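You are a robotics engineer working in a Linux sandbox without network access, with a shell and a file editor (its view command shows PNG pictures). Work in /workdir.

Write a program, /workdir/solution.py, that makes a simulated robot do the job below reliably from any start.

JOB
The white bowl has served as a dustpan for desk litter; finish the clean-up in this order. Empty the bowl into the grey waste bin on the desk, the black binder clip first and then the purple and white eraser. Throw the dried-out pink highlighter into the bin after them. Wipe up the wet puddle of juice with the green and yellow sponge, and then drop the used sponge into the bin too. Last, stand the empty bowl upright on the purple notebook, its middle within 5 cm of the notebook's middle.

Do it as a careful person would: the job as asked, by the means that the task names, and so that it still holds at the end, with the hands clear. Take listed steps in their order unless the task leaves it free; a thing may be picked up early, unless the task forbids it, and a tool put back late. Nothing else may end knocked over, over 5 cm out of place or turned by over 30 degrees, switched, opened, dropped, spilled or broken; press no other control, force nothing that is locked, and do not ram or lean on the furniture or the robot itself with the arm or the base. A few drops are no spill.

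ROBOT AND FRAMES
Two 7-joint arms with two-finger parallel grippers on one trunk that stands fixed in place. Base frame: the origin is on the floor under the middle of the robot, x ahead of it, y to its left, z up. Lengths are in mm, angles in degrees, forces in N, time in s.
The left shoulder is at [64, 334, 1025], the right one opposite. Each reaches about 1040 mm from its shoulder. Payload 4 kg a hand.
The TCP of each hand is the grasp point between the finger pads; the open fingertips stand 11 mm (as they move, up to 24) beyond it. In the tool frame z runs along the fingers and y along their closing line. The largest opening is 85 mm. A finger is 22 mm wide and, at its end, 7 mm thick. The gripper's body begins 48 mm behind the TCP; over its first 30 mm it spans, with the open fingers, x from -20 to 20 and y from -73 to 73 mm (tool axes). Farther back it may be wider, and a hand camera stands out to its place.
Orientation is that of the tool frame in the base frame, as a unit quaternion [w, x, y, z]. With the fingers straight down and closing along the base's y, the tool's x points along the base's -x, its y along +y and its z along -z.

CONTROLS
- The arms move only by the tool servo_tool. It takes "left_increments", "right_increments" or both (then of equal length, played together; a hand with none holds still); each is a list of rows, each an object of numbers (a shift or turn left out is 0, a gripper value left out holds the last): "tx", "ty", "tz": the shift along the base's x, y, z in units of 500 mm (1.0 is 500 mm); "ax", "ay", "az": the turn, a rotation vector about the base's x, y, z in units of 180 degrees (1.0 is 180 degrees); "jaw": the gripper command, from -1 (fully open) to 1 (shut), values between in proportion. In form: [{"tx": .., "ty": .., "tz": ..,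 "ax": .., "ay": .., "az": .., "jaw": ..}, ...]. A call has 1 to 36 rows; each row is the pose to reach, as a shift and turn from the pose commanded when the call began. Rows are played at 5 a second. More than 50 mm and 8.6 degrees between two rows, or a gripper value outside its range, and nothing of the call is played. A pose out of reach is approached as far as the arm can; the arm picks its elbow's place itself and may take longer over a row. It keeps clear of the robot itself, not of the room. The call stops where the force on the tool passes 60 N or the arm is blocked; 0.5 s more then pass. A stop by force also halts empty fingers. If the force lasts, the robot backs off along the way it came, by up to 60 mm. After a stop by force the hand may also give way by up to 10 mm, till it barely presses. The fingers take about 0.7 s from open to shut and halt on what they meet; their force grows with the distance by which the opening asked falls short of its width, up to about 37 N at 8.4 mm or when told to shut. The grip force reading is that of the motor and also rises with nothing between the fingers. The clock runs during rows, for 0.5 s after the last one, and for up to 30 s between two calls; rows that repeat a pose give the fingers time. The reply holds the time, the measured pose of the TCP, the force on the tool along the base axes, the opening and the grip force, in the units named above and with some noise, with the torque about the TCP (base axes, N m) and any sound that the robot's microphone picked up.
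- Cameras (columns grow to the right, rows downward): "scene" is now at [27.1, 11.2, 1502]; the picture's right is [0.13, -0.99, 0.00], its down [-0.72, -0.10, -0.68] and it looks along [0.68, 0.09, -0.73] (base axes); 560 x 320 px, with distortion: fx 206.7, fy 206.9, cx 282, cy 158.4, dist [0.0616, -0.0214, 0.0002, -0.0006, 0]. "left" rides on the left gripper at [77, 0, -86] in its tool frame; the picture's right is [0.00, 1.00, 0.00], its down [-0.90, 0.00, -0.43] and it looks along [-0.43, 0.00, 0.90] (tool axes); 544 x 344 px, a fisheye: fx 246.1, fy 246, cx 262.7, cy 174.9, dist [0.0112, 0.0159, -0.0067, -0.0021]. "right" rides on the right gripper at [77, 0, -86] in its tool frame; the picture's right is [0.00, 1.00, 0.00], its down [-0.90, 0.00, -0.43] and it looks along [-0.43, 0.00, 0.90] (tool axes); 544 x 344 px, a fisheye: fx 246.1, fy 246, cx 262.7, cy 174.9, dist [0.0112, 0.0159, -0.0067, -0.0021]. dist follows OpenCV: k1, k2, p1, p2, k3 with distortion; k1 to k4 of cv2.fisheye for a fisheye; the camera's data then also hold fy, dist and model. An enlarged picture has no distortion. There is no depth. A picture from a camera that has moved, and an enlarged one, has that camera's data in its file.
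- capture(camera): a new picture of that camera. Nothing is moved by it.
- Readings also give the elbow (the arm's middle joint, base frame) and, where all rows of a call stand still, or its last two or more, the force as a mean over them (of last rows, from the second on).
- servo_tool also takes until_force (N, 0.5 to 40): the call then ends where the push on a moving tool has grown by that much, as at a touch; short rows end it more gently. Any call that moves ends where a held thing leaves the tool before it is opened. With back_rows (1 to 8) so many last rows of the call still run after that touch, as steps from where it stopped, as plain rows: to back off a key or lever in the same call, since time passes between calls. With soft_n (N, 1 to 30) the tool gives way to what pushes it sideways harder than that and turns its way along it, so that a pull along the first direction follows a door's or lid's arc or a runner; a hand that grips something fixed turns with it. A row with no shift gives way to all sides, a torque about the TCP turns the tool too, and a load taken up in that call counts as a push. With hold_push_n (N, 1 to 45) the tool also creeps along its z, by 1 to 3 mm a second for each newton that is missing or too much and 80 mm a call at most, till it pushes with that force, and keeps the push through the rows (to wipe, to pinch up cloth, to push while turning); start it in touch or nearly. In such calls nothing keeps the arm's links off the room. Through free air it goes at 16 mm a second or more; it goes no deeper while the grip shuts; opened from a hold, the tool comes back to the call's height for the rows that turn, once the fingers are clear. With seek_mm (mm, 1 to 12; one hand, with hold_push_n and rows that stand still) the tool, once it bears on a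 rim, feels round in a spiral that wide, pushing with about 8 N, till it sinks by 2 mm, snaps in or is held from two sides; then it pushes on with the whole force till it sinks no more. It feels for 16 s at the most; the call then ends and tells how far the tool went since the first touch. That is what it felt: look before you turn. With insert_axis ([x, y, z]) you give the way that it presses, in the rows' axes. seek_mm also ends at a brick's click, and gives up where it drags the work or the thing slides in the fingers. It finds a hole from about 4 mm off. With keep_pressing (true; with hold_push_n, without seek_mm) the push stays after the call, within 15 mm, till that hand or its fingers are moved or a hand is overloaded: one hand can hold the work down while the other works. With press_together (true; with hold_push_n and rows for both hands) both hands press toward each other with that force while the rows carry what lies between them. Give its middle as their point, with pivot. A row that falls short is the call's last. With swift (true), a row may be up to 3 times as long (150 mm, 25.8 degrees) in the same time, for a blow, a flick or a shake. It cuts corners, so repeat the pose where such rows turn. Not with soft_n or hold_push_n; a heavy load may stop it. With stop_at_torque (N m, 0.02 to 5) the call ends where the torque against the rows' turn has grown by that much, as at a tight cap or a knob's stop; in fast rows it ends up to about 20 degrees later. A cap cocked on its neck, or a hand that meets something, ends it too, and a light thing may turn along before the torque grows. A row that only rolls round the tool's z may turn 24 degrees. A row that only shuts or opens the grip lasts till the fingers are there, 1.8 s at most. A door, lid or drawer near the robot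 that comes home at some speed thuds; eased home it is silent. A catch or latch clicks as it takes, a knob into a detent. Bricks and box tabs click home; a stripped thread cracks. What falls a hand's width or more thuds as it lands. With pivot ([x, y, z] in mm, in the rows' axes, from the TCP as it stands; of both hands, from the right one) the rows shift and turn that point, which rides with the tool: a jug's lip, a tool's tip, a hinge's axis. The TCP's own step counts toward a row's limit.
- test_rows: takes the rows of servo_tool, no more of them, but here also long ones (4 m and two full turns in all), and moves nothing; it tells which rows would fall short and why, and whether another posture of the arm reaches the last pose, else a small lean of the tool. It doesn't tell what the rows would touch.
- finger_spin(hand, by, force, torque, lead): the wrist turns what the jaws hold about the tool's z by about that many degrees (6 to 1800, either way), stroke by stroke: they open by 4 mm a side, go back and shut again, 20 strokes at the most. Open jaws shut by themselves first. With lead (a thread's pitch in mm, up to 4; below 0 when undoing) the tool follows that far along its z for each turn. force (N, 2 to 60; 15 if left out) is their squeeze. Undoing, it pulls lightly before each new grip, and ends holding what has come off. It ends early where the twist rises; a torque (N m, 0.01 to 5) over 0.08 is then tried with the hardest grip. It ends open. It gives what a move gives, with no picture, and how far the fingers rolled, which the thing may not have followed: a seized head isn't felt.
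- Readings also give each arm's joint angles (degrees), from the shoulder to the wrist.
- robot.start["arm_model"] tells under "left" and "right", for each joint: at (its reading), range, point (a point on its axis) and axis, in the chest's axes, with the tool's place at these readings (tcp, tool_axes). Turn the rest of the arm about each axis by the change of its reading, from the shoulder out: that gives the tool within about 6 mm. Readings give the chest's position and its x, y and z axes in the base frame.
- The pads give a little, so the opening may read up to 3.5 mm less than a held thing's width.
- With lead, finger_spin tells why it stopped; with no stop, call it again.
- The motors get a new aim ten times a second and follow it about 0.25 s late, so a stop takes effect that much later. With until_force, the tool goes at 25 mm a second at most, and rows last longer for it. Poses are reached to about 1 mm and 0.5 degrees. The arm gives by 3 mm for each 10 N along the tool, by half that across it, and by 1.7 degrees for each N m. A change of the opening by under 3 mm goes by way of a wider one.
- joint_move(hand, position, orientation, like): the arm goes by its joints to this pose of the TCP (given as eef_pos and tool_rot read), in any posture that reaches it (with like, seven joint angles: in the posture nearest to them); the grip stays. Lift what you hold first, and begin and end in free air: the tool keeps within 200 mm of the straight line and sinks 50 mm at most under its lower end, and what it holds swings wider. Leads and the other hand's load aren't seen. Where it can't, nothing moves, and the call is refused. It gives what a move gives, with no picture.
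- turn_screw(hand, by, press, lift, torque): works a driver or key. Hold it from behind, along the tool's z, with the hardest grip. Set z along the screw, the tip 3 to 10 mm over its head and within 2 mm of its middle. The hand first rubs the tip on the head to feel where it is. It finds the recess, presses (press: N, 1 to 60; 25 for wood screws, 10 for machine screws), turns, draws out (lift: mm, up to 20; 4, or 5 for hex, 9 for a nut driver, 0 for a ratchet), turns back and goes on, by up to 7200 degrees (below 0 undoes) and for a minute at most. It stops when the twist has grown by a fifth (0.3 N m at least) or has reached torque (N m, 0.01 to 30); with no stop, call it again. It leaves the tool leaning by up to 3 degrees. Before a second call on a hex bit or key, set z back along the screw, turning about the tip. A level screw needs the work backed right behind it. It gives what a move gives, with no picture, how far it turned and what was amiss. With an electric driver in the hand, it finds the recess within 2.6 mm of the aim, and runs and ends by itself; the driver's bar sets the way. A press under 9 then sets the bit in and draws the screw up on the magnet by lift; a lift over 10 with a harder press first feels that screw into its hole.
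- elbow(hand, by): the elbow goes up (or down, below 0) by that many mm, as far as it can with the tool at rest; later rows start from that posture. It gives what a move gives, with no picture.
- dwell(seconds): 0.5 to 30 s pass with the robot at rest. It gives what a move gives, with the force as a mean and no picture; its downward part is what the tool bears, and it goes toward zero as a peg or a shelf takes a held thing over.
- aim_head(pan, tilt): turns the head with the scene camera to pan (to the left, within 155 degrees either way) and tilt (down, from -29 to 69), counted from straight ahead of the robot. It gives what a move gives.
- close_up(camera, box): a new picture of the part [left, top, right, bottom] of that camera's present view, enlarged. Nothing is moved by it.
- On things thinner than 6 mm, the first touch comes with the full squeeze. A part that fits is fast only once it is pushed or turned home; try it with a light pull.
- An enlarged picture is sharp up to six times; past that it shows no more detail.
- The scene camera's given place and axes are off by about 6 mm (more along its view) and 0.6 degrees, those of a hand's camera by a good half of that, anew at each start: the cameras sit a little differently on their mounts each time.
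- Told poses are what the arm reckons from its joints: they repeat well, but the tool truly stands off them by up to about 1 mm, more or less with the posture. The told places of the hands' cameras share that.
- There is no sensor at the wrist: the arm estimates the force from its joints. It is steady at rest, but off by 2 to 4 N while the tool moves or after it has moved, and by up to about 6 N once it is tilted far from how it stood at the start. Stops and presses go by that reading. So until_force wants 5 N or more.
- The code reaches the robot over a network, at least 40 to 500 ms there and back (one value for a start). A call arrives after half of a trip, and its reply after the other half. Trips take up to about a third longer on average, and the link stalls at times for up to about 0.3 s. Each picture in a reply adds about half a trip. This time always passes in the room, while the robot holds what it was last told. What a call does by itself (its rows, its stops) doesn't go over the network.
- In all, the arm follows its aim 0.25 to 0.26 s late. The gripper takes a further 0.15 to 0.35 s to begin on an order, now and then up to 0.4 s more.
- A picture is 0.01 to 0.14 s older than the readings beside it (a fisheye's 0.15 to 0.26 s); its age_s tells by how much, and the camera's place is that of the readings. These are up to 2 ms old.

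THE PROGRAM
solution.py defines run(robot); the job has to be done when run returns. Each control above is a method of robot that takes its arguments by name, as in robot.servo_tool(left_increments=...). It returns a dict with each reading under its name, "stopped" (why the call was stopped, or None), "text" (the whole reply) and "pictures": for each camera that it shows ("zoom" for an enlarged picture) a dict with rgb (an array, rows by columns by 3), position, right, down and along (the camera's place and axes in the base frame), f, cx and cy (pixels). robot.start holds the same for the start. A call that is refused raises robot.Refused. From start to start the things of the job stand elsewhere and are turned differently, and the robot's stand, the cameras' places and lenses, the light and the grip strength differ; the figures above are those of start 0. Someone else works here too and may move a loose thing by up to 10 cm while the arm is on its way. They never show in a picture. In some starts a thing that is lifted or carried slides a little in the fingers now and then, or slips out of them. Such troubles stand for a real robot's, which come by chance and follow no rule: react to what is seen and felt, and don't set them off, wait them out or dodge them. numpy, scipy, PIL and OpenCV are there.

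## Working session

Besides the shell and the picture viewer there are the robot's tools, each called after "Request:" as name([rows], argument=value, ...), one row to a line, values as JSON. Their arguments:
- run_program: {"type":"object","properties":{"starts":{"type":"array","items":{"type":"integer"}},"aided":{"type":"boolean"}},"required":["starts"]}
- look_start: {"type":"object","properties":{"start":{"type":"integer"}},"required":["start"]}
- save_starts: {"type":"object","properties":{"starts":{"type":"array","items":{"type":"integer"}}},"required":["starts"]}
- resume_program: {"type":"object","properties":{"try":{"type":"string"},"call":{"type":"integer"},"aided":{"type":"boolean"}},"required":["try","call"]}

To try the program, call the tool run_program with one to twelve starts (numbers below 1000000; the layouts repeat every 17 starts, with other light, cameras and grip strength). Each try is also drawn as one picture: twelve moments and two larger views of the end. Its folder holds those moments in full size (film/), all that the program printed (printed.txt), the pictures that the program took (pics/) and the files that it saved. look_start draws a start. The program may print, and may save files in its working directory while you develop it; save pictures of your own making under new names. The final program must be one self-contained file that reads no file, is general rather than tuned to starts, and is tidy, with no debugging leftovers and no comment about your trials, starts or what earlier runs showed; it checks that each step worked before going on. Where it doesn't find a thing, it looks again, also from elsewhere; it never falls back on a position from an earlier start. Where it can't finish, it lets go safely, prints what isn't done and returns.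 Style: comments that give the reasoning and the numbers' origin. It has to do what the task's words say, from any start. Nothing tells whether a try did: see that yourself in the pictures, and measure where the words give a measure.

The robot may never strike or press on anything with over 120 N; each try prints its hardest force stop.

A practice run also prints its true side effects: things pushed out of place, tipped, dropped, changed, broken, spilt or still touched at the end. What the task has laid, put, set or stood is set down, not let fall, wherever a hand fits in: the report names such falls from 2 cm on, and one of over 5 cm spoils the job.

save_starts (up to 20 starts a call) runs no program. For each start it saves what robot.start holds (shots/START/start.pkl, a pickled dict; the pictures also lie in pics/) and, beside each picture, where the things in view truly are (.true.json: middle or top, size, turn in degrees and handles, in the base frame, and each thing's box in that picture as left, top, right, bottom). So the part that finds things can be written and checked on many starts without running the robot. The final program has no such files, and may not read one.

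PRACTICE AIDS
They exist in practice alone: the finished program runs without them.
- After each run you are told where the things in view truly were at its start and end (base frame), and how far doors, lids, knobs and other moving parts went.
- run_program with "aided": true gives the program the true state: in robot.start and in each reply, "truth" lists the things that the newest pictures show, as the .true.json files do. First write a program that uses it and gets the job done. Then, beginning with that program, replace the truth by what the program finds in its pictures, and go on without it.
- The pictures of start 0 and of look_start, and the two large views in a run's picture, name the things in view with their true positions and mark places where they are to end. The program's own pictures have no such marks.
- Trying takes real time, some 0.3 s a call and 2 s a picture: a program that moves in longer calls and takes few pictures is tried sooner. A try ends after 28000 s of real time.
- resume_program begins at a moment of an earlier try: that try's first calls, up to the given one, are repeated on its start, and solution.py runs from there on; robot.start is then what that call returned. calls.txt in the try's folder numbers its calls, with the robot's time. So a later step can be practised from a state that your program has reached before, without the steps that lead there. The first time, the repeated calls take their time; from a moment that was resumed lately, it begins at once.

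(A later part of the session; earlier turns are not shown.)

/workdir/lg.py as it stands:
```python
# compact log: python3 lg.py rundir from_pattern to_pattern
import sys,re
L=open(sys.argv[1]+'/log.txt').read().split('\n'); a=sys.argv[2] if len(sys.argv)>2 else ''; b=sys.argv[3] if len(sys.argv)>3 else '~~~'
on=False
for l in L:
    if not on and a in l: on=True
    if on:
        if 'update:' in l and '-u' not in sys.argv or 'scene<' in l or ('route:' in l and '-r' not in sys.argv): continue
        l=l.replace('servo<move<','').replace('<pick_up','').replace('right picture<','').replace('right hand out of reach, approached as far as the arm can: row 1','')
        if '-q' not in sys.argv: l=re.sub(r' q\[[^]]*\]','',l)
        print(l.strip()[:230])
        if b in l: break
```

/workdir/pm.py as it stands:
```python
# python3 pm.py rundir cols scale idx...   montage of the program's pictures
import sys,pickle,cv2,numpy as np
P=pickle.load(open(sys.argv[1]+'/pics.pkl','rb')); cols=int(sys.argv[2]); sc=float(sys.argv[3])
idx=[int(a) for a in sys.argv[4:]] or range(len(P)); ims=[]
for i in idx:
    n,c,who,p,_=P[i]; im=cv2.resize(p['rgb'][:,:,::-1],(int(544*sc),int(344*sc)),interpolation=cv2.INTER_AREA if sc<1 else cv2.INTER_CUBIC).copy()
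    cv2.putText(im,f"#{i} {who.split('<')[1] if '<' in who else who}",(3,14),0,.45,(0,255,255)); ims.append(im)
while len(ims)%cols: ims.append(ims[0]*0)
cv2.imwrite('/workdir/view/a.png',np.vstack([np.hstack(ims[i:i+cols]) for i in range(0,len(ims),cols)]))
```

Request:
run_program(starts=[300,301,302,303,304,305,306,307,308,309,310,311])

```text
start 300: the program ran to its end; ended at 226 s after 124 calls; force stops 0; side effects: none; picture: runs/017_start300/film.png
truly, at the start (base frame, mm): binder clip middle [520.0, -121.0, 766.0], turned 0.0 degrees; waste bin middle [525.0, 150.0, 885.0], turned -90.0 degrees; eraser middle [525.0, -108.0, 770.0], turned -1.0 degrees; highlighter middle [570.0, -11.0, 758.0], turned -13.0 degrees; sponge middle [462.0, -305.0, 766.0]; cereal bowl middle [525.0, -120.0, 784.0], turned -90.0 degrees; notebook middle [636.0, 517.0, 756.0], turned 13.0 degrees
truly, at the end (base frame, mm): waste bin middle [525.0, 150.0, 885.0], turned -90.0 degrees; cereal bowl middle [635.0, 513.0, 797.0], turned -63.0 degrees; notebook middle [636.0, 517.0, 756.0], turned 13.0 degrees; left tempo fader middle [452.0, -758.0, 791.0], slid to 18.0 (shut 0.0, open 36.0); left play key middle [435.0, -782.0, 787.0], slid to -0.0 (shut 0.0, open 2.0); left pad mode key middle [453.0, -780.0, 787.0], slid to -0.0 (shut 0.0, open 2.0); left cue key middle [434.0, -808.0, 787.0], slid to -0.0 (shut 0.0, open 2.0); left deck first pad middle [469.0, -780.0, 787.0], slid to -0.0 (shut 0.0, open 2.0); left deck second pad middle [468.0, -799.0, 787.0], slid to -0.0 (shut 0.0, open 2.0); left beat key middle [434.0, -834.0, 787.0], slid to -0.0 (shut 0.0, open 2.0); left deck third pad middle [468.0, -819.0, 787.0], slid to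 -0.0 (shut 0.0, open 2.0)
truly, parts that move: platter turns from 0 (shut) to 360 (open) degrees: -0 at the start, -0 to -0 on the way, -0 at the end; tape stop key slides from 0 (shut) to 2 (open) mm: -0 at the start, -0 to -0 on the way, -0 at the end; speed switch slides from 0 (shut) to 30 (open) mm: 0 at the start, 0 to 0 on the way, 0 at the end; tape rewind key slides from 0 (shut) to 2 (open) mm: -0 at the start, -0 to -0 on the way, -0 at the end; tape play key slides from 0 (shut) to 2 (open) mm: -0 at the start, -0 to -0 on the way, -0 at the end; tape record key slides from 0 (shut) to 2 (open) mm: -0 at the start, -0 to -0 on the way, -0 at the end; tape recorder lid turns from 0 (shut) to 100 (open) degrees: -0 at the start, -0 to -0 on the way, -0 at the end; record player start key slides from 0 (shut) to 2 (open) mm: -0 at the start, -0 to -0 on the way, -0 at the end
steps done 7 clock 226.0 cpu 12

start 301: the program ran to its end; ended at 250 s after 131 calls; force stops 0; side effects: none; picture: runs/017_start301/film.png
truly, at the start (base frame, mm): binder clip middle [517.0, -188.0, 766.0], turned -83.0 degrees; waste bin middle [487.0, 81.0, 885.0], turned -103.0 degrees; eraser middle [530.0, -191.0, 770.0], turned -84.0 degrees; highlighter middle [640.0, -180.0, 758.0], turned -90.0 degrees; sponge middle [469.0, -438.0, 766.0]; cereal bowl middle [518.0, -193.0, 784.0], turned -173.0 degrees; notebook middle [607.0, 408.0, 756.0], turned -161.0 degrees
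truly, at the end (base frame, mm): waste bin middle [487.0, 81.0, 885.0], turned -103.0 degrees; cereal bowl middle [604.0, 412.0, 797.0], turned -101.0 degrees; notebook middle [607.0, 408.0, 756.0], turned -161.0 degrees
truly, parts that move: tape stop key slides from 0 (shut) to 2 (open) mm: -0 at the start, -0 to -0 on the way, -0 at the end; tape rewind key slides from 0 (shut) to 2 (open) mm: -0 at the start, -0 to -0 on the way, -0 at the end; tape recorder lid turns from 0 (shut) to 100 (open) degrees: -0 at the start, -0 to -0 on the way, -0 at the end; tape play key slides from 0 (shut) to 2 (open) mm: -0 at the start, -0 to -0 on the way, -0 at the end; tape record key slides from 0 (shut) to 2 (open) mm: -0 at the start, -0 to -0 on the way, -0 at the end; speed switch slides from 0 (shut) to 30 (open) mm: 0 at the start, 0 to 0 on the way, 0 at the end; platter turns from 0 (shut) to 360 (open) degrees: -0 at the start, -0 to -0 on the way, -0 at the end; record player start key slides from 0 (shut) to 2 (open) mm: -0 at the start, -0 to -0 on the way, -0 at the end
Trying again: the highlighter is not in the hand
steps done 7 clock 249.8 cpu 13

start 302: the program ran to its end; ended at 247 s after 121 calls; force stops 0; side effects: none; picture: runs/017_start302/film.png
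truly, at the start (base frame, mm): binder clip middle [570.0, -171.0, 766.0], turned 0.0 degrees; waste bin middle [537.0, 154.0, 885.0], turned -178.0 degrees; eraser middle [575.0, -158.0, 770.0], turned -1.0 degrees; highlighter middle [531.0, -61.0, 758.0], turned -169.0 degrees; sponge middle [517.0, -511.0, 766.0]; cereal bowl middle [575.0, -170.0, 784.0], turned -90.0 degrees; notebook middle [590.0, 475.0, 756.0], turned -130.0 degrees
truly, at the end (base frame, mm): waste bin middle [537.0, 154.0, 885.0], turned -178.0 degrees; sponge middle [569.0, 193.0, 784.0]; cereal bowl middle [581.0, 470.0, 797.0], turned -26.0 degrees; notebook middle [590.0, 475.0, 756.0], turned -130.0 degrees
truly, parts that move: tape stop key slides from 0 (shut) to 2 (open) mm: -0 at the start, -0 to -0 on the way, -0 at the end; platter turns from 0 (shut) to 360 (open) degrees: -0 at the start, -0 to -0 on the way, -0 at the end; tape rewind key slides from 0 (shut) to 2 (open) mm: -0 at the start, -0 to -0 on the way, -0 at the end; tape play key slides from 0 (shut) to 2 (open) mm: -0 at the start, -0 to -0 on the way, -0 at the end; tape record key slides from 0 (shut) to 2 (open) mm: -0 at the start, -0 to -0 on the way, -0 at the end; speed switch slides from 0 (shut) to 30 (open) mm: 0 at the start, 0 to 0 on the way, 0 at the end; tape recorder lid turns from 0 (shut) to 100 (open) degrees: -0 at the start, -0 to -0 on the way, -0 at the end; record player start key slides from 0 (shut) to 2 (open) mm: -0 at the start, -0 to -0 on the way, -0 at the end
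steps done 7 clock 246.7 cpu 12

start 303: the program ran to its end; ended at 47 s after 22 calls; force stops 0; side effects: sponge was laid on the spill, not wiped over it; picture: runs/017_start303/film.png
truly, at the start (base frame, mm): binder clip middle [523.0, -136.0, 766.0], turned -55.0 degrees; waste bin middle [575.0, 100.0, 885.0], turned -90.0 degrees; eraser middle [536.0, -133.0, 770.0], turned -56.0 degrees; highlighter middle [690.0, -130.0, 758.0], turned -90.0 degrees; sponge middle [478.0, -567.0, 766.0]; cereal bowl middle [526.0, -140.0, 784.0], turned -145.0 degrees; notebook middle [636.0, 465.0, 756.0], turned -173.0 degrees
truly, at the end (base frame, mm): binder clip middle [523.0, -136.0, 766.0], turned -55.0 degrees; waste bin middle [575.0, 100.0, 885.0], turned -90.0 degrees; eraser middle [536.0, -133.0, 770.0], turned -56.0 degrees; highlighter middle [690.0, -130.0, 758.0], turned -90.0 degrees; sponge middle [478.0, -567.0, 766.0]; cereal bowl middle [526.0, -140.0, 784.0], turned -145.0 degrees; notebook middle [636.0, 465.0, 756.0], turned -173.0 degrees
truly, parts that move: tape stop key slides from 0 (shut) to 2 (open) mm: -0 at the start, -0 to -0 on the way, -0 at the end; tape rewind key slides from 0 (shut) to 2 (open) mm: -0 at the start, -0 to -0 on the way, -0 at the end; tape play key slides from 0 (shut) to 2 (open) mm: -0 at the start, -0 to -0 on the way, -0 at the end; speed switch slides from 0 (shut) to 30 (open) mm: 0 at the start, 0 to 0 on the way, 0 at the end; tape record key slides from 0 (shut) to 2 (open) mm: -0 at the start, -0 to -0 on the way, -0 at the end; tape recorder lid turns from 0 (shut) to 100 (open) degrees: -0 at the start, -0 to -0 on the way, -0 at the end; platter turns from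 0 (shut) to 360 (open) degrees: -0 at the start, -0 to -0 on the way, -0 at the end; record player start key slides from 0 (shut) to 2 (open) mm: -0 at the start, -0 to -0 on the way, -0 at the end
Trying again: there is no room for the hand at the binder clip
Trying again: there is no room for the hand at the binder clip
Trying again: there is no room for the hand at the binder clip
Trying again: there is no room for the hand at the binder clip
Trying again: there is no room for the hand at the binder clip
Trying again: there is no room for the hand at the binder clip
Trying again: there is no room for the hand at the binder clip
Trying again: there is no room for the hand at the binder clip
Trying again: there is no room for the hand at the binder clip
Trying again: there is no room for the hand at the binder clip
Giving up: there is no room for the hand at the binder clip. Not done: put the binder clip into the bin; put the eraser into the bin; throw the highlighter into the bin; wipe up the juice; drop the sponge into the bin; stand the bowl on the notebook.
steps done 1 clock 46.6 cpu 5

start 304: the program ran to its end; ended at 219 s after 121 calls; force stops 0; side effects: none; picture: runs/017_start304/film.png
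truly, at the start (base frame, mm): binder clip middle [526.0, -125.0, 766.0], turned 1.0 degrees; waste bin middle [489.0, 120.0, 885.0], turned 102.0 degrees; eraser middle [531.0, -112.0, 770.0], turned 0.0 degrees; highlighter middle [640.0, -130.0, 758.0], turned -90.0 degrees; sponge middle [542.0, -540.0, 766.0]; cereal bowl middle [531.0, -124.0, 784.0], turned -89.0 degrees; notebook middle [549.0, 450.0, 756.0], turned -161.0 degrees
truly, at the end (base frame, mm): waste bin middle [489.0, 120.0, 885.0], turned 102.0 degrees; sponge middle [533.0, 130.0, 801.0]; cereal bowl middle [541.0, 439.0, 797.0], turned -44.0 degrees; notebook middle [549.0, 450.0, 756.0], turned -161.0 degrees; left tempo fader middle [452.0, -808.0, 791.0], slid to 18.0 (shut 0.0, open 36.0); left play key middle [435.0, -832.0, 787.0], slid to -0.0 (shut 0.0, open 2.0); left pad mode key middle [453.0, -830.0, 787.0], slid to -0.0 (shut 0.0, open 2.0)
truly, parts that move: tape rewind key slides from 0 (shut) to 2 (open) mm: -0 at the start, -0 to -0 on the way, -0 at the end; tape play key slides from 0 (shut) to 2 (open) mm: -0 at the start, -0 to -0 on the way, -0 at the end; tape record key slides from 0 (shut) to 2 (open) mm: -0 at the start, -0 to -0 on the way, -0 at the end; tape recorder lid turns from 0 (shut) to 100 (open) degrees: -0 at the start, -0 to -0 on the way, -0 at the end; tape stop key slides from 0 (shut) to 2 (open) mm: -0 at the start, -0 to -0 on the way, -0 at the end; speed switch slides from 0 (shut) to 30 (open) mm: 0 at the start, 0 to 0 on the way, 0 at the end; platter turns from 0 (shut) to 360 (open) degrees: -0 at the start, -0 to -0 on the way, -0 at the end; top desk drawers desk drawer slides from 0 (shut) to 385 (open) mm: 0 at the start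, 0 to 0 on the way, 0 at the end
steps done 7 clock 219.0 cpu 12

start 305: the program ran to its end; ended at 219 s after 120 calls; force stops 0; side effects: none; picture: runs/017_start305/film.png
truly, at the start (base frame, mm): binder clip middle [559.0, -141.0, 766.0], turned -173.0 degrees; waste bin middle [540.0, 149.0, 885.0], turned 94.0 degrees; eraser middle [556.0, -154.0, 770.0], turned -174.0 degrees; highlighter middle [647.0, -29.0, 758.0], turned 175.0 degrees; sponge middle [556.0, -554.0, 766.0]; cereal bowl middle [554.0, -142.0, 784.0], turned 97.0 degrees; notebook middle [529.0, 426.0, 756.0], turned -12.0 degrees
truly, at the end (base frame, mm): waste bin middle [548.0, 97.0, 885.0], turned 95.0 degrees; cereal bowl middle [528.0, 421.0, 797.0], turned 157.0 degrees; notebook middle [529.0, 426.0, 756.0], turned -12.0 degrees
truly, parts that move: tape stop key slides from 0 (shut) to 2 (open) mm: -0 at the start, -0 to -0 on the way, -0 at the end; tape rewind key slides from 0 (shut) to 2 (open) mm: -0 at the start, -0 to -0 on the way, -0 at the end; tape play key slides from 0 (shut) to 2 (open) mm: -0 at the start, -0 to -0 on the way, -0 at the end; tape record key slides from 0 (shut) to 2 (open) mm: -0 at the start, -0 to -0 on the way, -0 at the end; speed switch slides from 0 (shut) to 30 (open) mm: 0 at the start, 0 to 0 on the way, 0 at the end; tape recorder lid turns from 0 (shut) to 100 (open) degrees: -0 at the start, -0 to -0 on the way, -0 at the end; platter turns from 0 (shut) to 360 (open) degrees: -0 at the start, -0 to -0 on the way, -0 at the end; record player start key slides from 0 (shut) to 2 (open) mm: -0 at the start, -0 to -0 on the way, -0 at the end
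steps done 7 clock 219.4 cpu 12

start 306: the program ran to its end; ended at 246 s after 119 calls; force stops 0; side effects: none; picture: runs/017_start306/film.png
truly, at the start (base frame, mm): binder clip middle [494.0, -123.0, 766.0], turned -102.0 degrees; waste bin middle [525.0, 100.0, 885.0], turned -90.0 degrees; eraser middle [506.0, -130.0, 770.0], turned -103.0 degrees; highlighter middle [640.0, -130.0, 758.0], turned -90.0 degrees; sponge middle [476.0, -508.0, 766.0]; cereal bowl middle [494.0, -128.0, 784.0], turned 168.0 degrees; notebook middle [550.0, 412.0, 756.0], turned 160.0 degrees
truly, at the end (base frame, mm): waste bin middle [524.0, 101.0, 885.0], turned -91.0 degrees; cereal bowl middle [561.0, 412.0, 797.0], turned -112.0 degrees; notebook middle [550.0, 412.0, 756.0], turned 160.0 degrees; left tempo fader middle [452.0, -808.0, 791.0], slid to 18.0 (shut 0.0, open 36.0); left play key middle [435.0, -832.0, 787.0], slid to -0.0 (shut 0.0, open 2.0)
truly, parts that move: tape stop key slides from 0 (shut) to 2 (open) mm: -0 at the start, -0 to -0 on the way, -0 at the end; tape rewind key slides from 0 (shut) to 2 (open) mm: -0 at the start, -0 to -0 on the way, -0 at the end; tape play key slides from 0 (shut) to 2 (open) mm: -0 at the start, -0 to -0 on the way, -0 at the end; speed switch slides from 0 (shut) to 30 (open) mm: 0 at the start, 0 to 0 on the way, 0 at the end; tape record key slides from 0 (shut) to 2 (open) mm: -0 at the start, -0 to -0 on the way, -0 at the end; tape recorder lid turns from 0 (shut) to 100 (open) degrees: -0 at the start, -0 to -0 on the way, -0 at the end; platter turns from 0 (shut) to 360 (open) degrees: -0 at the start, -0 to -0 on the way, -0 at the end; top desk drawers desk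 drawer slides from 0 (shut) to 385 (open) mm: 0 at the start, 0 to 0 on the way, 0 at the end
steps done 7 clock 246.2 cpu 12

start 307: the program ran to its end; ended at 203 s after 112 calls; force stops 0; side effects: none; picture: runs/017_start307/film.png
truly, at the start (base frame, mm): binder clip middle [500.0, -358.0, 766.0], turned -174.0 degrees; waste bin middle [524.0, 52.0, 885.0], turned 91.0 degrees; eraser middle [496.0, -371.0, 770.0], turned -175.0 degrees; highlighter middle [690.0, -130.0, 758.0], turned -90.0 degrees; sponge middle [686.0, -500.0, 766.0]; cereal bowl middle [495.0, -359.0, 784.0], turned 96.0 degrees; notebook middle [542.0, 472.0, 756.0], turned -31.0 degrees
truly, at the end (base frame, mm): waste bin middle [524.0, 52.0, 885.0], turned 91.0 degrees; cereal bowl middle [543.0, 468.0, 797.0], turned -176.0 degrees; notebook middle [542.0, 472.0, 756.0], turned -31.0 degrees
truly, parts that move: record player start key slides from 0 (shut) to 2 (open) mm: -0 at the start, -0 to -0 on the way, -0 at the end; record player volume knob turns from -140 (shut) to 140 (open) degrees: -140 at the start, -140 to -140 on the way, -140 at the end; speed switch slides from 0 (shut) to 30 (open) mm: 0 at the start, 0 to 0 on the way, 0 at the end; platter turns from 0 (shut) to 360 (open) degrees: -0 at the start, -0 to -0 on the way, -0 at the end; tonearm turns from 14 (shut) to -2 (open) degrees: 13.9 at the start, 13.9 to 13.9 on the way, 13.9 at the end; tape rewind key slides from 0 (shut) to 2 (open) mm: -0 at the start, -0 to -0 on the way, -0 at the end; tape stop key slides from 0 (shut) to 2 (open) mm: -0 at the start, -0 to -0 on the way, -0 at the end; tape play key slides from 0 (shut) to 2 (open) mm: -0 at the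 start, -0 to -0 on the way, -0 at the end
steps done 7 clock 202.8 cpu 12

start 308: the program ran to its end; ended at 239 s after 129 calls; force stops 0; side effects: none; picture: runs/017_start308/film.png
truly, at the start (base frame, mm): binder clip middle [462.0, -244.0, 766.0], turned 90.0 degrees; waste bin middle [525.0, 50.0, 885.0], turned -90.0 degrees; eraser middle [450.0, -239.0, 770.0], turned 89.0 degrees; highlighter middle [606.0, -138.0, 758.0], turned 34.0 degrees; sponge middle [608.0, -564.0, 766.0]; cereal bowl middle [462.0, -239.0, 784.0], turned 0.0 degrees; notebook middle [517.0, 408.0, 756.0], turned -128.0 degrees
truly, at the end (base frame, mm): waste bin middle [525.0, 50.0, 885.0], turned -90.0 degrees; cereal bowl middle [513.0, 406.0, 797.0], turned 74.0 degrees; notebook middle [517.0, 408.0, 756.0], turned -128.0 degrees
truly, parts that move: tape stop key slides from 0 (shut) to 2 (open) mm: -0 at the start, -0 to -0 on the way, -0 at the end; speed switch slides from 0 (shut) to 30 (open) mm: 0 at the start, 0 to 0 on the way, 0 at the end; tape rewind key slides from 0 (shut) to 2 (open) mm: -0 at the start, -0 to -0 on the way, -0 at the end; tape record key slides from 0 (shut) to 2 (open) mm: -0 at the start, -0 to -0 on the way, -0 at the end; tape play key slides from 0 (shut) to 2 (open) mm: -0 at the start, -0 to -0 on the way, -0 at the end; record player start key slides from 0 (shut) to 2 (open) mm: -0 at the start, -0 to -0 on the way, -0 at the end; platter turns from 0 (shut) to 360 (open) degrees: -0 at the start, -0 to -0 on the way, -0 at the end; tape recorder lid turns from 0 (shut) to 100 (open) degrees: -0 at the start, -0 to -0 on the way, -0 at the end
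Trying again: the bin is not where it was
steps done 7 clock 238.4 cpu 12

start 309: the program ran to its end; ended at 214 s after 122 calls; force stops 0; side effects: none; picture: runs/017_start309/film.png
truly, at the start (base frame, mm): binder clip middle [423.0, -138.0, 766.0], turned -179.0 degrees; waste bin middle [422.0, 141.0, 885.0], turned 4.0 degrees; eraser middle [418.0, -151.0, 770.0], turned 180.0 degrees; highlighter middle [590.0, -80.0, 758.0], turned -90.0 degrees; sponge middle [435.0, -387.0, 766.0]; cereal bowl middle [418.0, -139.0, 784.0], turned 91.0 degrees; notebook middle [461.0, 463.0, 756.0], turned 162.0 degrees
truly, at the end (base frame, mm): binder clip middle [466.0, 185.0, 762.0], turned -163.0 degrees; waste bin middle [422.0, 141.0, 885.0], turned 4.0 degrees; sponge middle [434.0, 140.0, 782.0]; cereal bowl middle [448.0, 459.0, 797.0], turned -118.0 degrees; notebook middle [461.0, 463.0, 756.0], turned 162.0 degrees; left tempo fader middle [402.0, -758.0, 791.0], slid to 18.0 (shut 0.0, open 36.0); left play key middle [385.0, -782.0, 787.0], slid to -0.0 (shut 0.0, open 2.0); left deck first pad middle [419.0, -780.0, 787.0], slid to -0.0 (shut 0.0, open 2.0); left cue key middle [384.0, -808.0, 787.0], slid to -0.0 (shut 0.0, open 2.0); left deck second pad middle [418.0, -799.0, 787.0], slid to -0.0 (shut 0.0, open 2.0); left beat key middle [384.0, -834.0, 787.0], slid to -0.0 (shut 0.0, open 2.0); left deck third pad middle [418.0, -819.0, 787.0], slid to -0.0 (shut 0.0, open 2.0); left jog wheel middle [479.0, -802.0, 793.0], turned to -0.0 degrees (shut 0.0, open 360.0); left deck fourth pad middle [418.0, -838.0, 787.0], slid to -0.0 (shut 0.0, open 2.0); crossfader middle [381.0, -871.0, 792.0], slid to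 0.8 (shut 0.0, open 42.0)
truly, parts that move: tape stop key slides from 0 (shut) to 2 (open) mm: -0 at the start, -0 to -0 on the way, -0 at the end; tape rewind key slides from 0 (shut) to 2 (open) mm: -0 at the start, -0 to -0 on the way, -0 at the end; speed switch slides from 0 (shut) to 30 (open) mm: 0 at the start, 0 to 0 on the way, 0 at the end; tape play key slides from 0 (shut) to 2 (open) mm: -0 at the start, -0 to -0 on the way, -0 at the end; record player start key slides from 0 (shut) to 2 (open) mm: -0 at the start, -0 to -0 on the way, -0 at the end; platter turns from 0 (shut) to 360 (open) degrees: -0 at the start, -0 to -0 on the way, -0 at the end; tape record key slides from 0 (shut) to 2 (open) mm: -0 at the start, -0 to -0 on the way, -0 at the end; tape recorder lid turns from 0 (shut) to 100 (open) degrees: -0 at the start, -0 to -0 on the way, -0 at the end
steps done 7 clock 213.9 cpu 12

start 310: the program ran to its end; ended at 250 s after 136 calls; force stops 0; side effects: none; picture: runs/017_start310/film.png
truly, at the start (base frame, mm): binder clip middle [570.0, -121.0, 766.0], turned 0.0 degrees; waste bin middle [575.0, 150.0, 885.0], turned -90.0 degrees; eraser middle [575.0, -108.0, 770.0], turned -1.0 degrees; highlighter middle [649.0, -17.0, 758.0], turned -174.0 degrees; sponge middle [534.0, -275.0, 766.0]; cereal bowl middle [575.0, -120.0, 784.0], turned -90.0 degrees; notebook middle [525.0, 410.0, 756.0], turned -58.0 degrees
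truly, at the end (base frame, mm): waste bin middle [575.0, 150.0, 885.0], turned -90.0 degrees; cereal bowl middle [524.0, 402.0, 797.0], turned 145.0 degrees; notebook middle [525.0, 410.0, 756.0], turned -58.0 degrees; left tempo fader middle [502.0, -758.0, 791.0], slid to 18.0 (shut 0.0, open 36.0); left play key middle [485.0, -782.0, 787.0], slid to -0.0 (shut 0.0, open 2.0); left pad mode key middle [503.0, -780.0, 787.0], slid to -0.0 (shut 0.0, open 2.0); left cue key middle [484.0, -808.0, 787.0], slid to -0.0 (shut 0.0, open 2.0)
truly, parts that move: platter turns from 0 (shut) to 360 (open) degrees: -0 at the start, -0 to -0 on the way, -0 at the end; tape stop key slides from 0 (shut) to 2 (open) mm: -0 at the start, -0 to -0 on the way, -0 at the end; tape rewind key slides from 0 (shut) to 2 (open) mm: -0 at the start, -0 to -0 on the way, -0 at the end; tape play key slides from 0 (shut) to 2 (open) mm: -0 at the start, -0 to -0 on the way, -0 at the end; speed switch slides from 0 (shut) to 30 (open) mm: 0 at the start, 0 to 0 on the way, 0 at the end; tape record key slides from 0 (shut) to 2 (open) mm: -0 at the start, -0 to -0 on the way, -0 at the end; tape recorder lid turns from 0 (shut) to 100 (open) degrees: -0 at the start, -0 to -0 on the way, -0 at the end; record player start key slides from 0 (shut) to 2 (open) mm: -0 at the start, -0 to -0 on the way, -0 at the end
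Trying again: the binder clip is not in the hand
steps done 7 clock 250.1 cpu 14

start 311: the program ran to its end; ended at 223 s after 113 calls; force stops 0; side effects: none; picture: runs/017_start311/film.png
truly, at the start (base frame, mm): binder clip middle [459.0, -143.0, 766.0], turned -9.0 degrees; waste bin middle [520.0, 89.0, 885.0], turned -4.0 degrees; eraser middle [466.0, -131.0, 770.0], turned -10.0 degrees; highlighter middle [640.0, -130.0, 758.0], turned -90.0 degrees; sponge middle [435.0, -429.0, 766.0]; cereal bowl middle [464.0, -143.0, 784.0], turned -99.0 degrees; notebook middle [483.0, 407.0, 756.0], turned 92.0 degrees
truly, at the end (base frame, mm): waste bin middle [520.0, 89.0, 885.0], turned -4.0 degrees; cereal bowl middle [484.0, 406.0, 797.0], turned -23.0 degrees; notebook middle [483.0, 407.0, 756.0], turned 92.0 degrees; left tempo fader middle [452.0, -808.0, 791.0], slid to 18.0 (shut 0.0, open 36.0); left play key middle [435.0, -832.0, 787.0], slid to -0.0 (shut 0.0, open 2.0)
truly, parts that move: tape stop key slides from 0 (shut) to 2 (open) mm: -0 at the start, -0 to -0 on the way, -0 at the end; tape rewind key slides from 0 (shut) to 2 (open) mm: -0 at the start, -0 to -0 on the way, -0 at the end; speed switch slides from 0 (shut) to 30 (open) mm: 0 at the start, 0 to 0 on the way, 0 at the end; tape play key slides from 0 (shut) to 2 (open) mm: -0 at the start, -0 to -0 on the way, -0 at the end; tape record key slides from 0 (shut) to 2 (open) mm: -0 at the start, -0 to -0 on the way, -0 at the end; tape recorder lid turns from 0 (shut) to 100 (open) degrees: -0 at the start, -0 to -0 on the way, -0 at the end; platter turns from 0 (shut) to 360 (open) degrees: -0 at the start, -0 to -0 on the way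, -0 at the end; record player start key slides from 0 (shut) to 2 (open) mm: -0 at the start, -0 to -0 on the way, -0 at the end
steps done 7 clock 222.9 cpu 12
```

```bash
cd /workdir && python3 lg.py runs/017_start303 '' '' -u | head -3; python3 lg.py runs/017_start303 'pic#0' 'Trying again' -u | cut -c1-200; echo; python3 lg.py runs/017_start308 'pic#0' '~~~' -u | grep -B14 -A8 'bin is not' | cut -c1-200; python3 pm.py runs/017_start303 3 1 0 1 2 3 4 5 6 7 8
```

```text
1 t1 r overviews<first<survey n0 {'pan': 0, 'tilt': 50} pos[329 -183 1211] w85.1 f0 F[0.5 0.2 2.0] e[63 -334 1446]
2 pic#0 left picture<overviews<first<survey
3 t5 l go<survey n10  pos[380 401 1170] w85.1 f0 F[-0.8 -0.9 0.2] e[75 334 1445]
4 pic#1 survey
5 t8 r go<survey n8  pos[530 -142 1076] w85.1 f0 F[0.5 -3.0 0.8] e[236 -252 1399]
6 pic#2 survey
update: bin [575 92] bowl [532 -144]
7 t13 r go<survey n14  pos[532 -144 1077] w85.1 f0 F[-0.2 -2.0 2.1] e[226 -216 1394]
8 pic#3 survey
update: bin [575 92] bowl [521 -145]
9 t17 r go<survey n14  pos[522 -145 1076] w85.1 f0 F[0.6 -2.5 3.6] e[211 -173 1385]
10 pic#4 survey
update: bin [575 92] bowl [521 -135]
11 t21 r go<survey n14  pos[520 -135 1076] w85.1 f0 F[2.4 -4.3 2.8] e[206 -120 1359]
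12 t24 r go<survey n0 {'by': 200} pos[520 -135 1076] w85.1 f0 F[-0.6 -2.4 2.5] e[228 -250 1402]
13 pic#5 survey
update: bin [575 92] bowl [530 -133]
update: bin [575 92] bowl [526 -139]
locate: binder clip [511 -144] a214
locate: highlighter [687 -133] a91 114x22
locate: sponge None
locate: sponge [481 -564] a148 94x70
15 t32 r go<look_at<look_into_bin<survey n20  pos[532 58 1154] w85.1 f0 F[0.3 -1.6 -0.5] e[267 -198 1366]
16 t33 r go<look_at<look_into_bin<survey n3  pos[533 67 1158] w85.1 f0 F[0.9 -2.2 3.2] e[268 -197 1366]
17 pic#7 look_at<look_into_bin<survey
update: bin [575 102] bowl [526 -139]
survey: err [1.5 -3.8 -5.8 0.3 0.1 0.0] scene [-0.2 2.1 6.5 -0.1 -0.3 -0.1] book [638 463] a97 216x155 wet 5917
>>> Done: find the bin and the bowl
best_grasp: [514 -144 788 -146 7.0 0.0] gaps [2.2 inf 45 72]
18 t38 r go<approach n13  pos[525 -144 887] w40.9 f0 F[1.5 -2.2 2.9] e[332 -295 1344]
update: bin [575 102] bowl [526 -139]
20 pic#9 approach
update: bin [575 102] bowl [526 -139]
locate: binder clip [551 -110] a214
best_grasp: None
>>> Trying again: there is no room for the hand at the binder clip

87 t165 r wipe n7 {'hold_push_n': 5} pos[541 -360 784] w45.3 f7 F[2.0 0.9 2.4] e[339 -382 1335]
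88 t167 r wipe n7 {'hold_push_n': 5} pos[577 -324 782] w45.3 f7 F[-2.1 -2.8 4.8] e[361 -358 1317]
89 t169 r wipe n6  pos[578 -322 861] w45.0 f6 F[0.7 -0.3 -0.5] e[324 -357 1351]
90 pic#34 holding<check_grip<wipe
91 t174 r go<look_at<check_puddle n19  pos[518 -392 986] w45.0 f5 F[1.4 -0.5 0.0] e[206 -442 1403]
92 pic#35 look_at<check_puddle<wipe
update: bin [524 51] bowl [462 -240]
check_puddle: wet 0
>>> Done: wipe up the juice
update: bin [524 51] bowl [462 -240]
94 t177 r go<look_at<look_into_bin<throw_away n12  pos[483 -0.1 1165] w45.0 f5 F[0.9 -0.8 -1.0] e[267 -261 1385]
95 pic#37 look_at<look_into_bin<throw_away
96 t180 r go<look_at<look_into_bin<throw_away n11  pos[459 61 1166] w45.0 f6 F[-0.7 -0.7 0.1] e[249 -181 1370]
97 pic#38 look_at<look_into_bin<throw_away
>>> Trying again: the bin is not where it was
98 pic#39 holding<recover
update: bin [524 51] bowl [462 -240]
100 t183 r go<look_at<look_into_bin<throw_away n3  pos[459 61 1166] w45.0 f6 F[-0.5 -0.9 -0.6] e[249 -181 1370]
101 pic#41 look_at<look_into_bin<throw_away
102 t187 r go<look_at<look_into_bin<throw_away n15  pos[514 -13.3 1166] w45.0 f5 F[1.7 -0.7 -0.6] e[306 -255 1358]
103 pic#42 look_at<look_into_bin<throw_away
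update: bin [524 48] bowl [462 -240]
104 t189 r go<throw_away n5  pos[524 48 1080] w45.0 f6 F[0.5 -0.9 -0.3] e[328 -189 1317]
```

View /workdir/view/a.png

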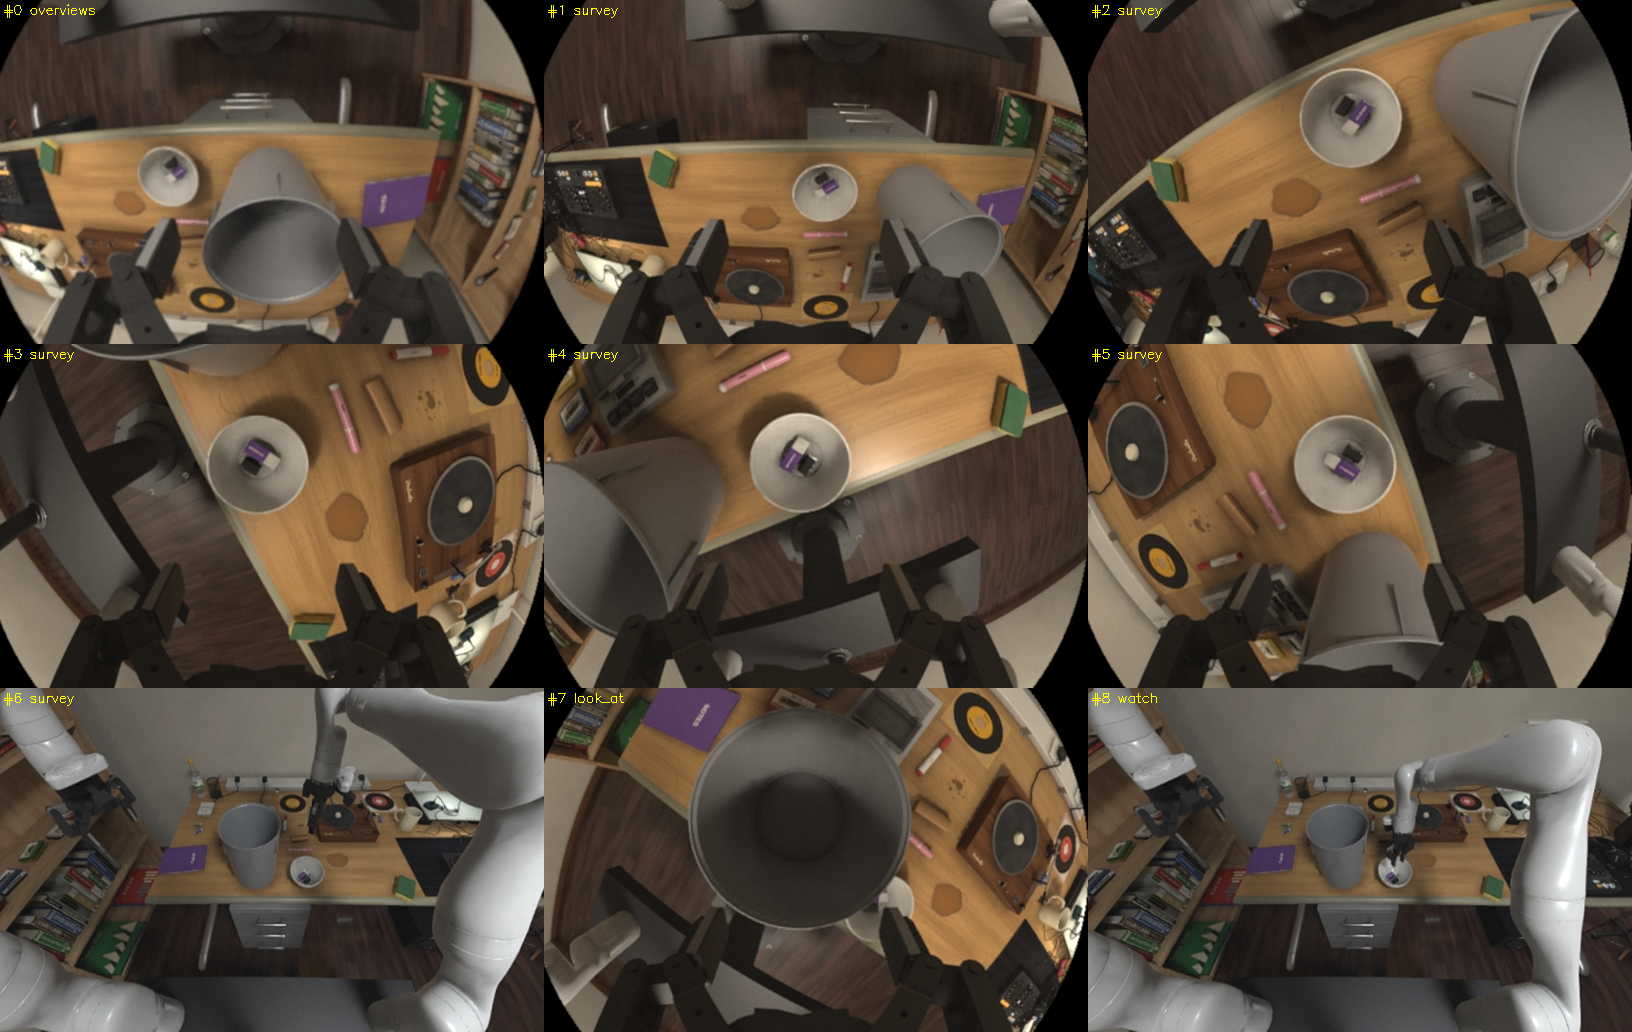

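```bash
cd /workdir && python3 pm.py runs/017_start303 1 2.4 9; cp view/a.png view/b.png; python3 pm.py runs/017_start308 2 1.2 37 38 41 42
```

```text
(no output)
```

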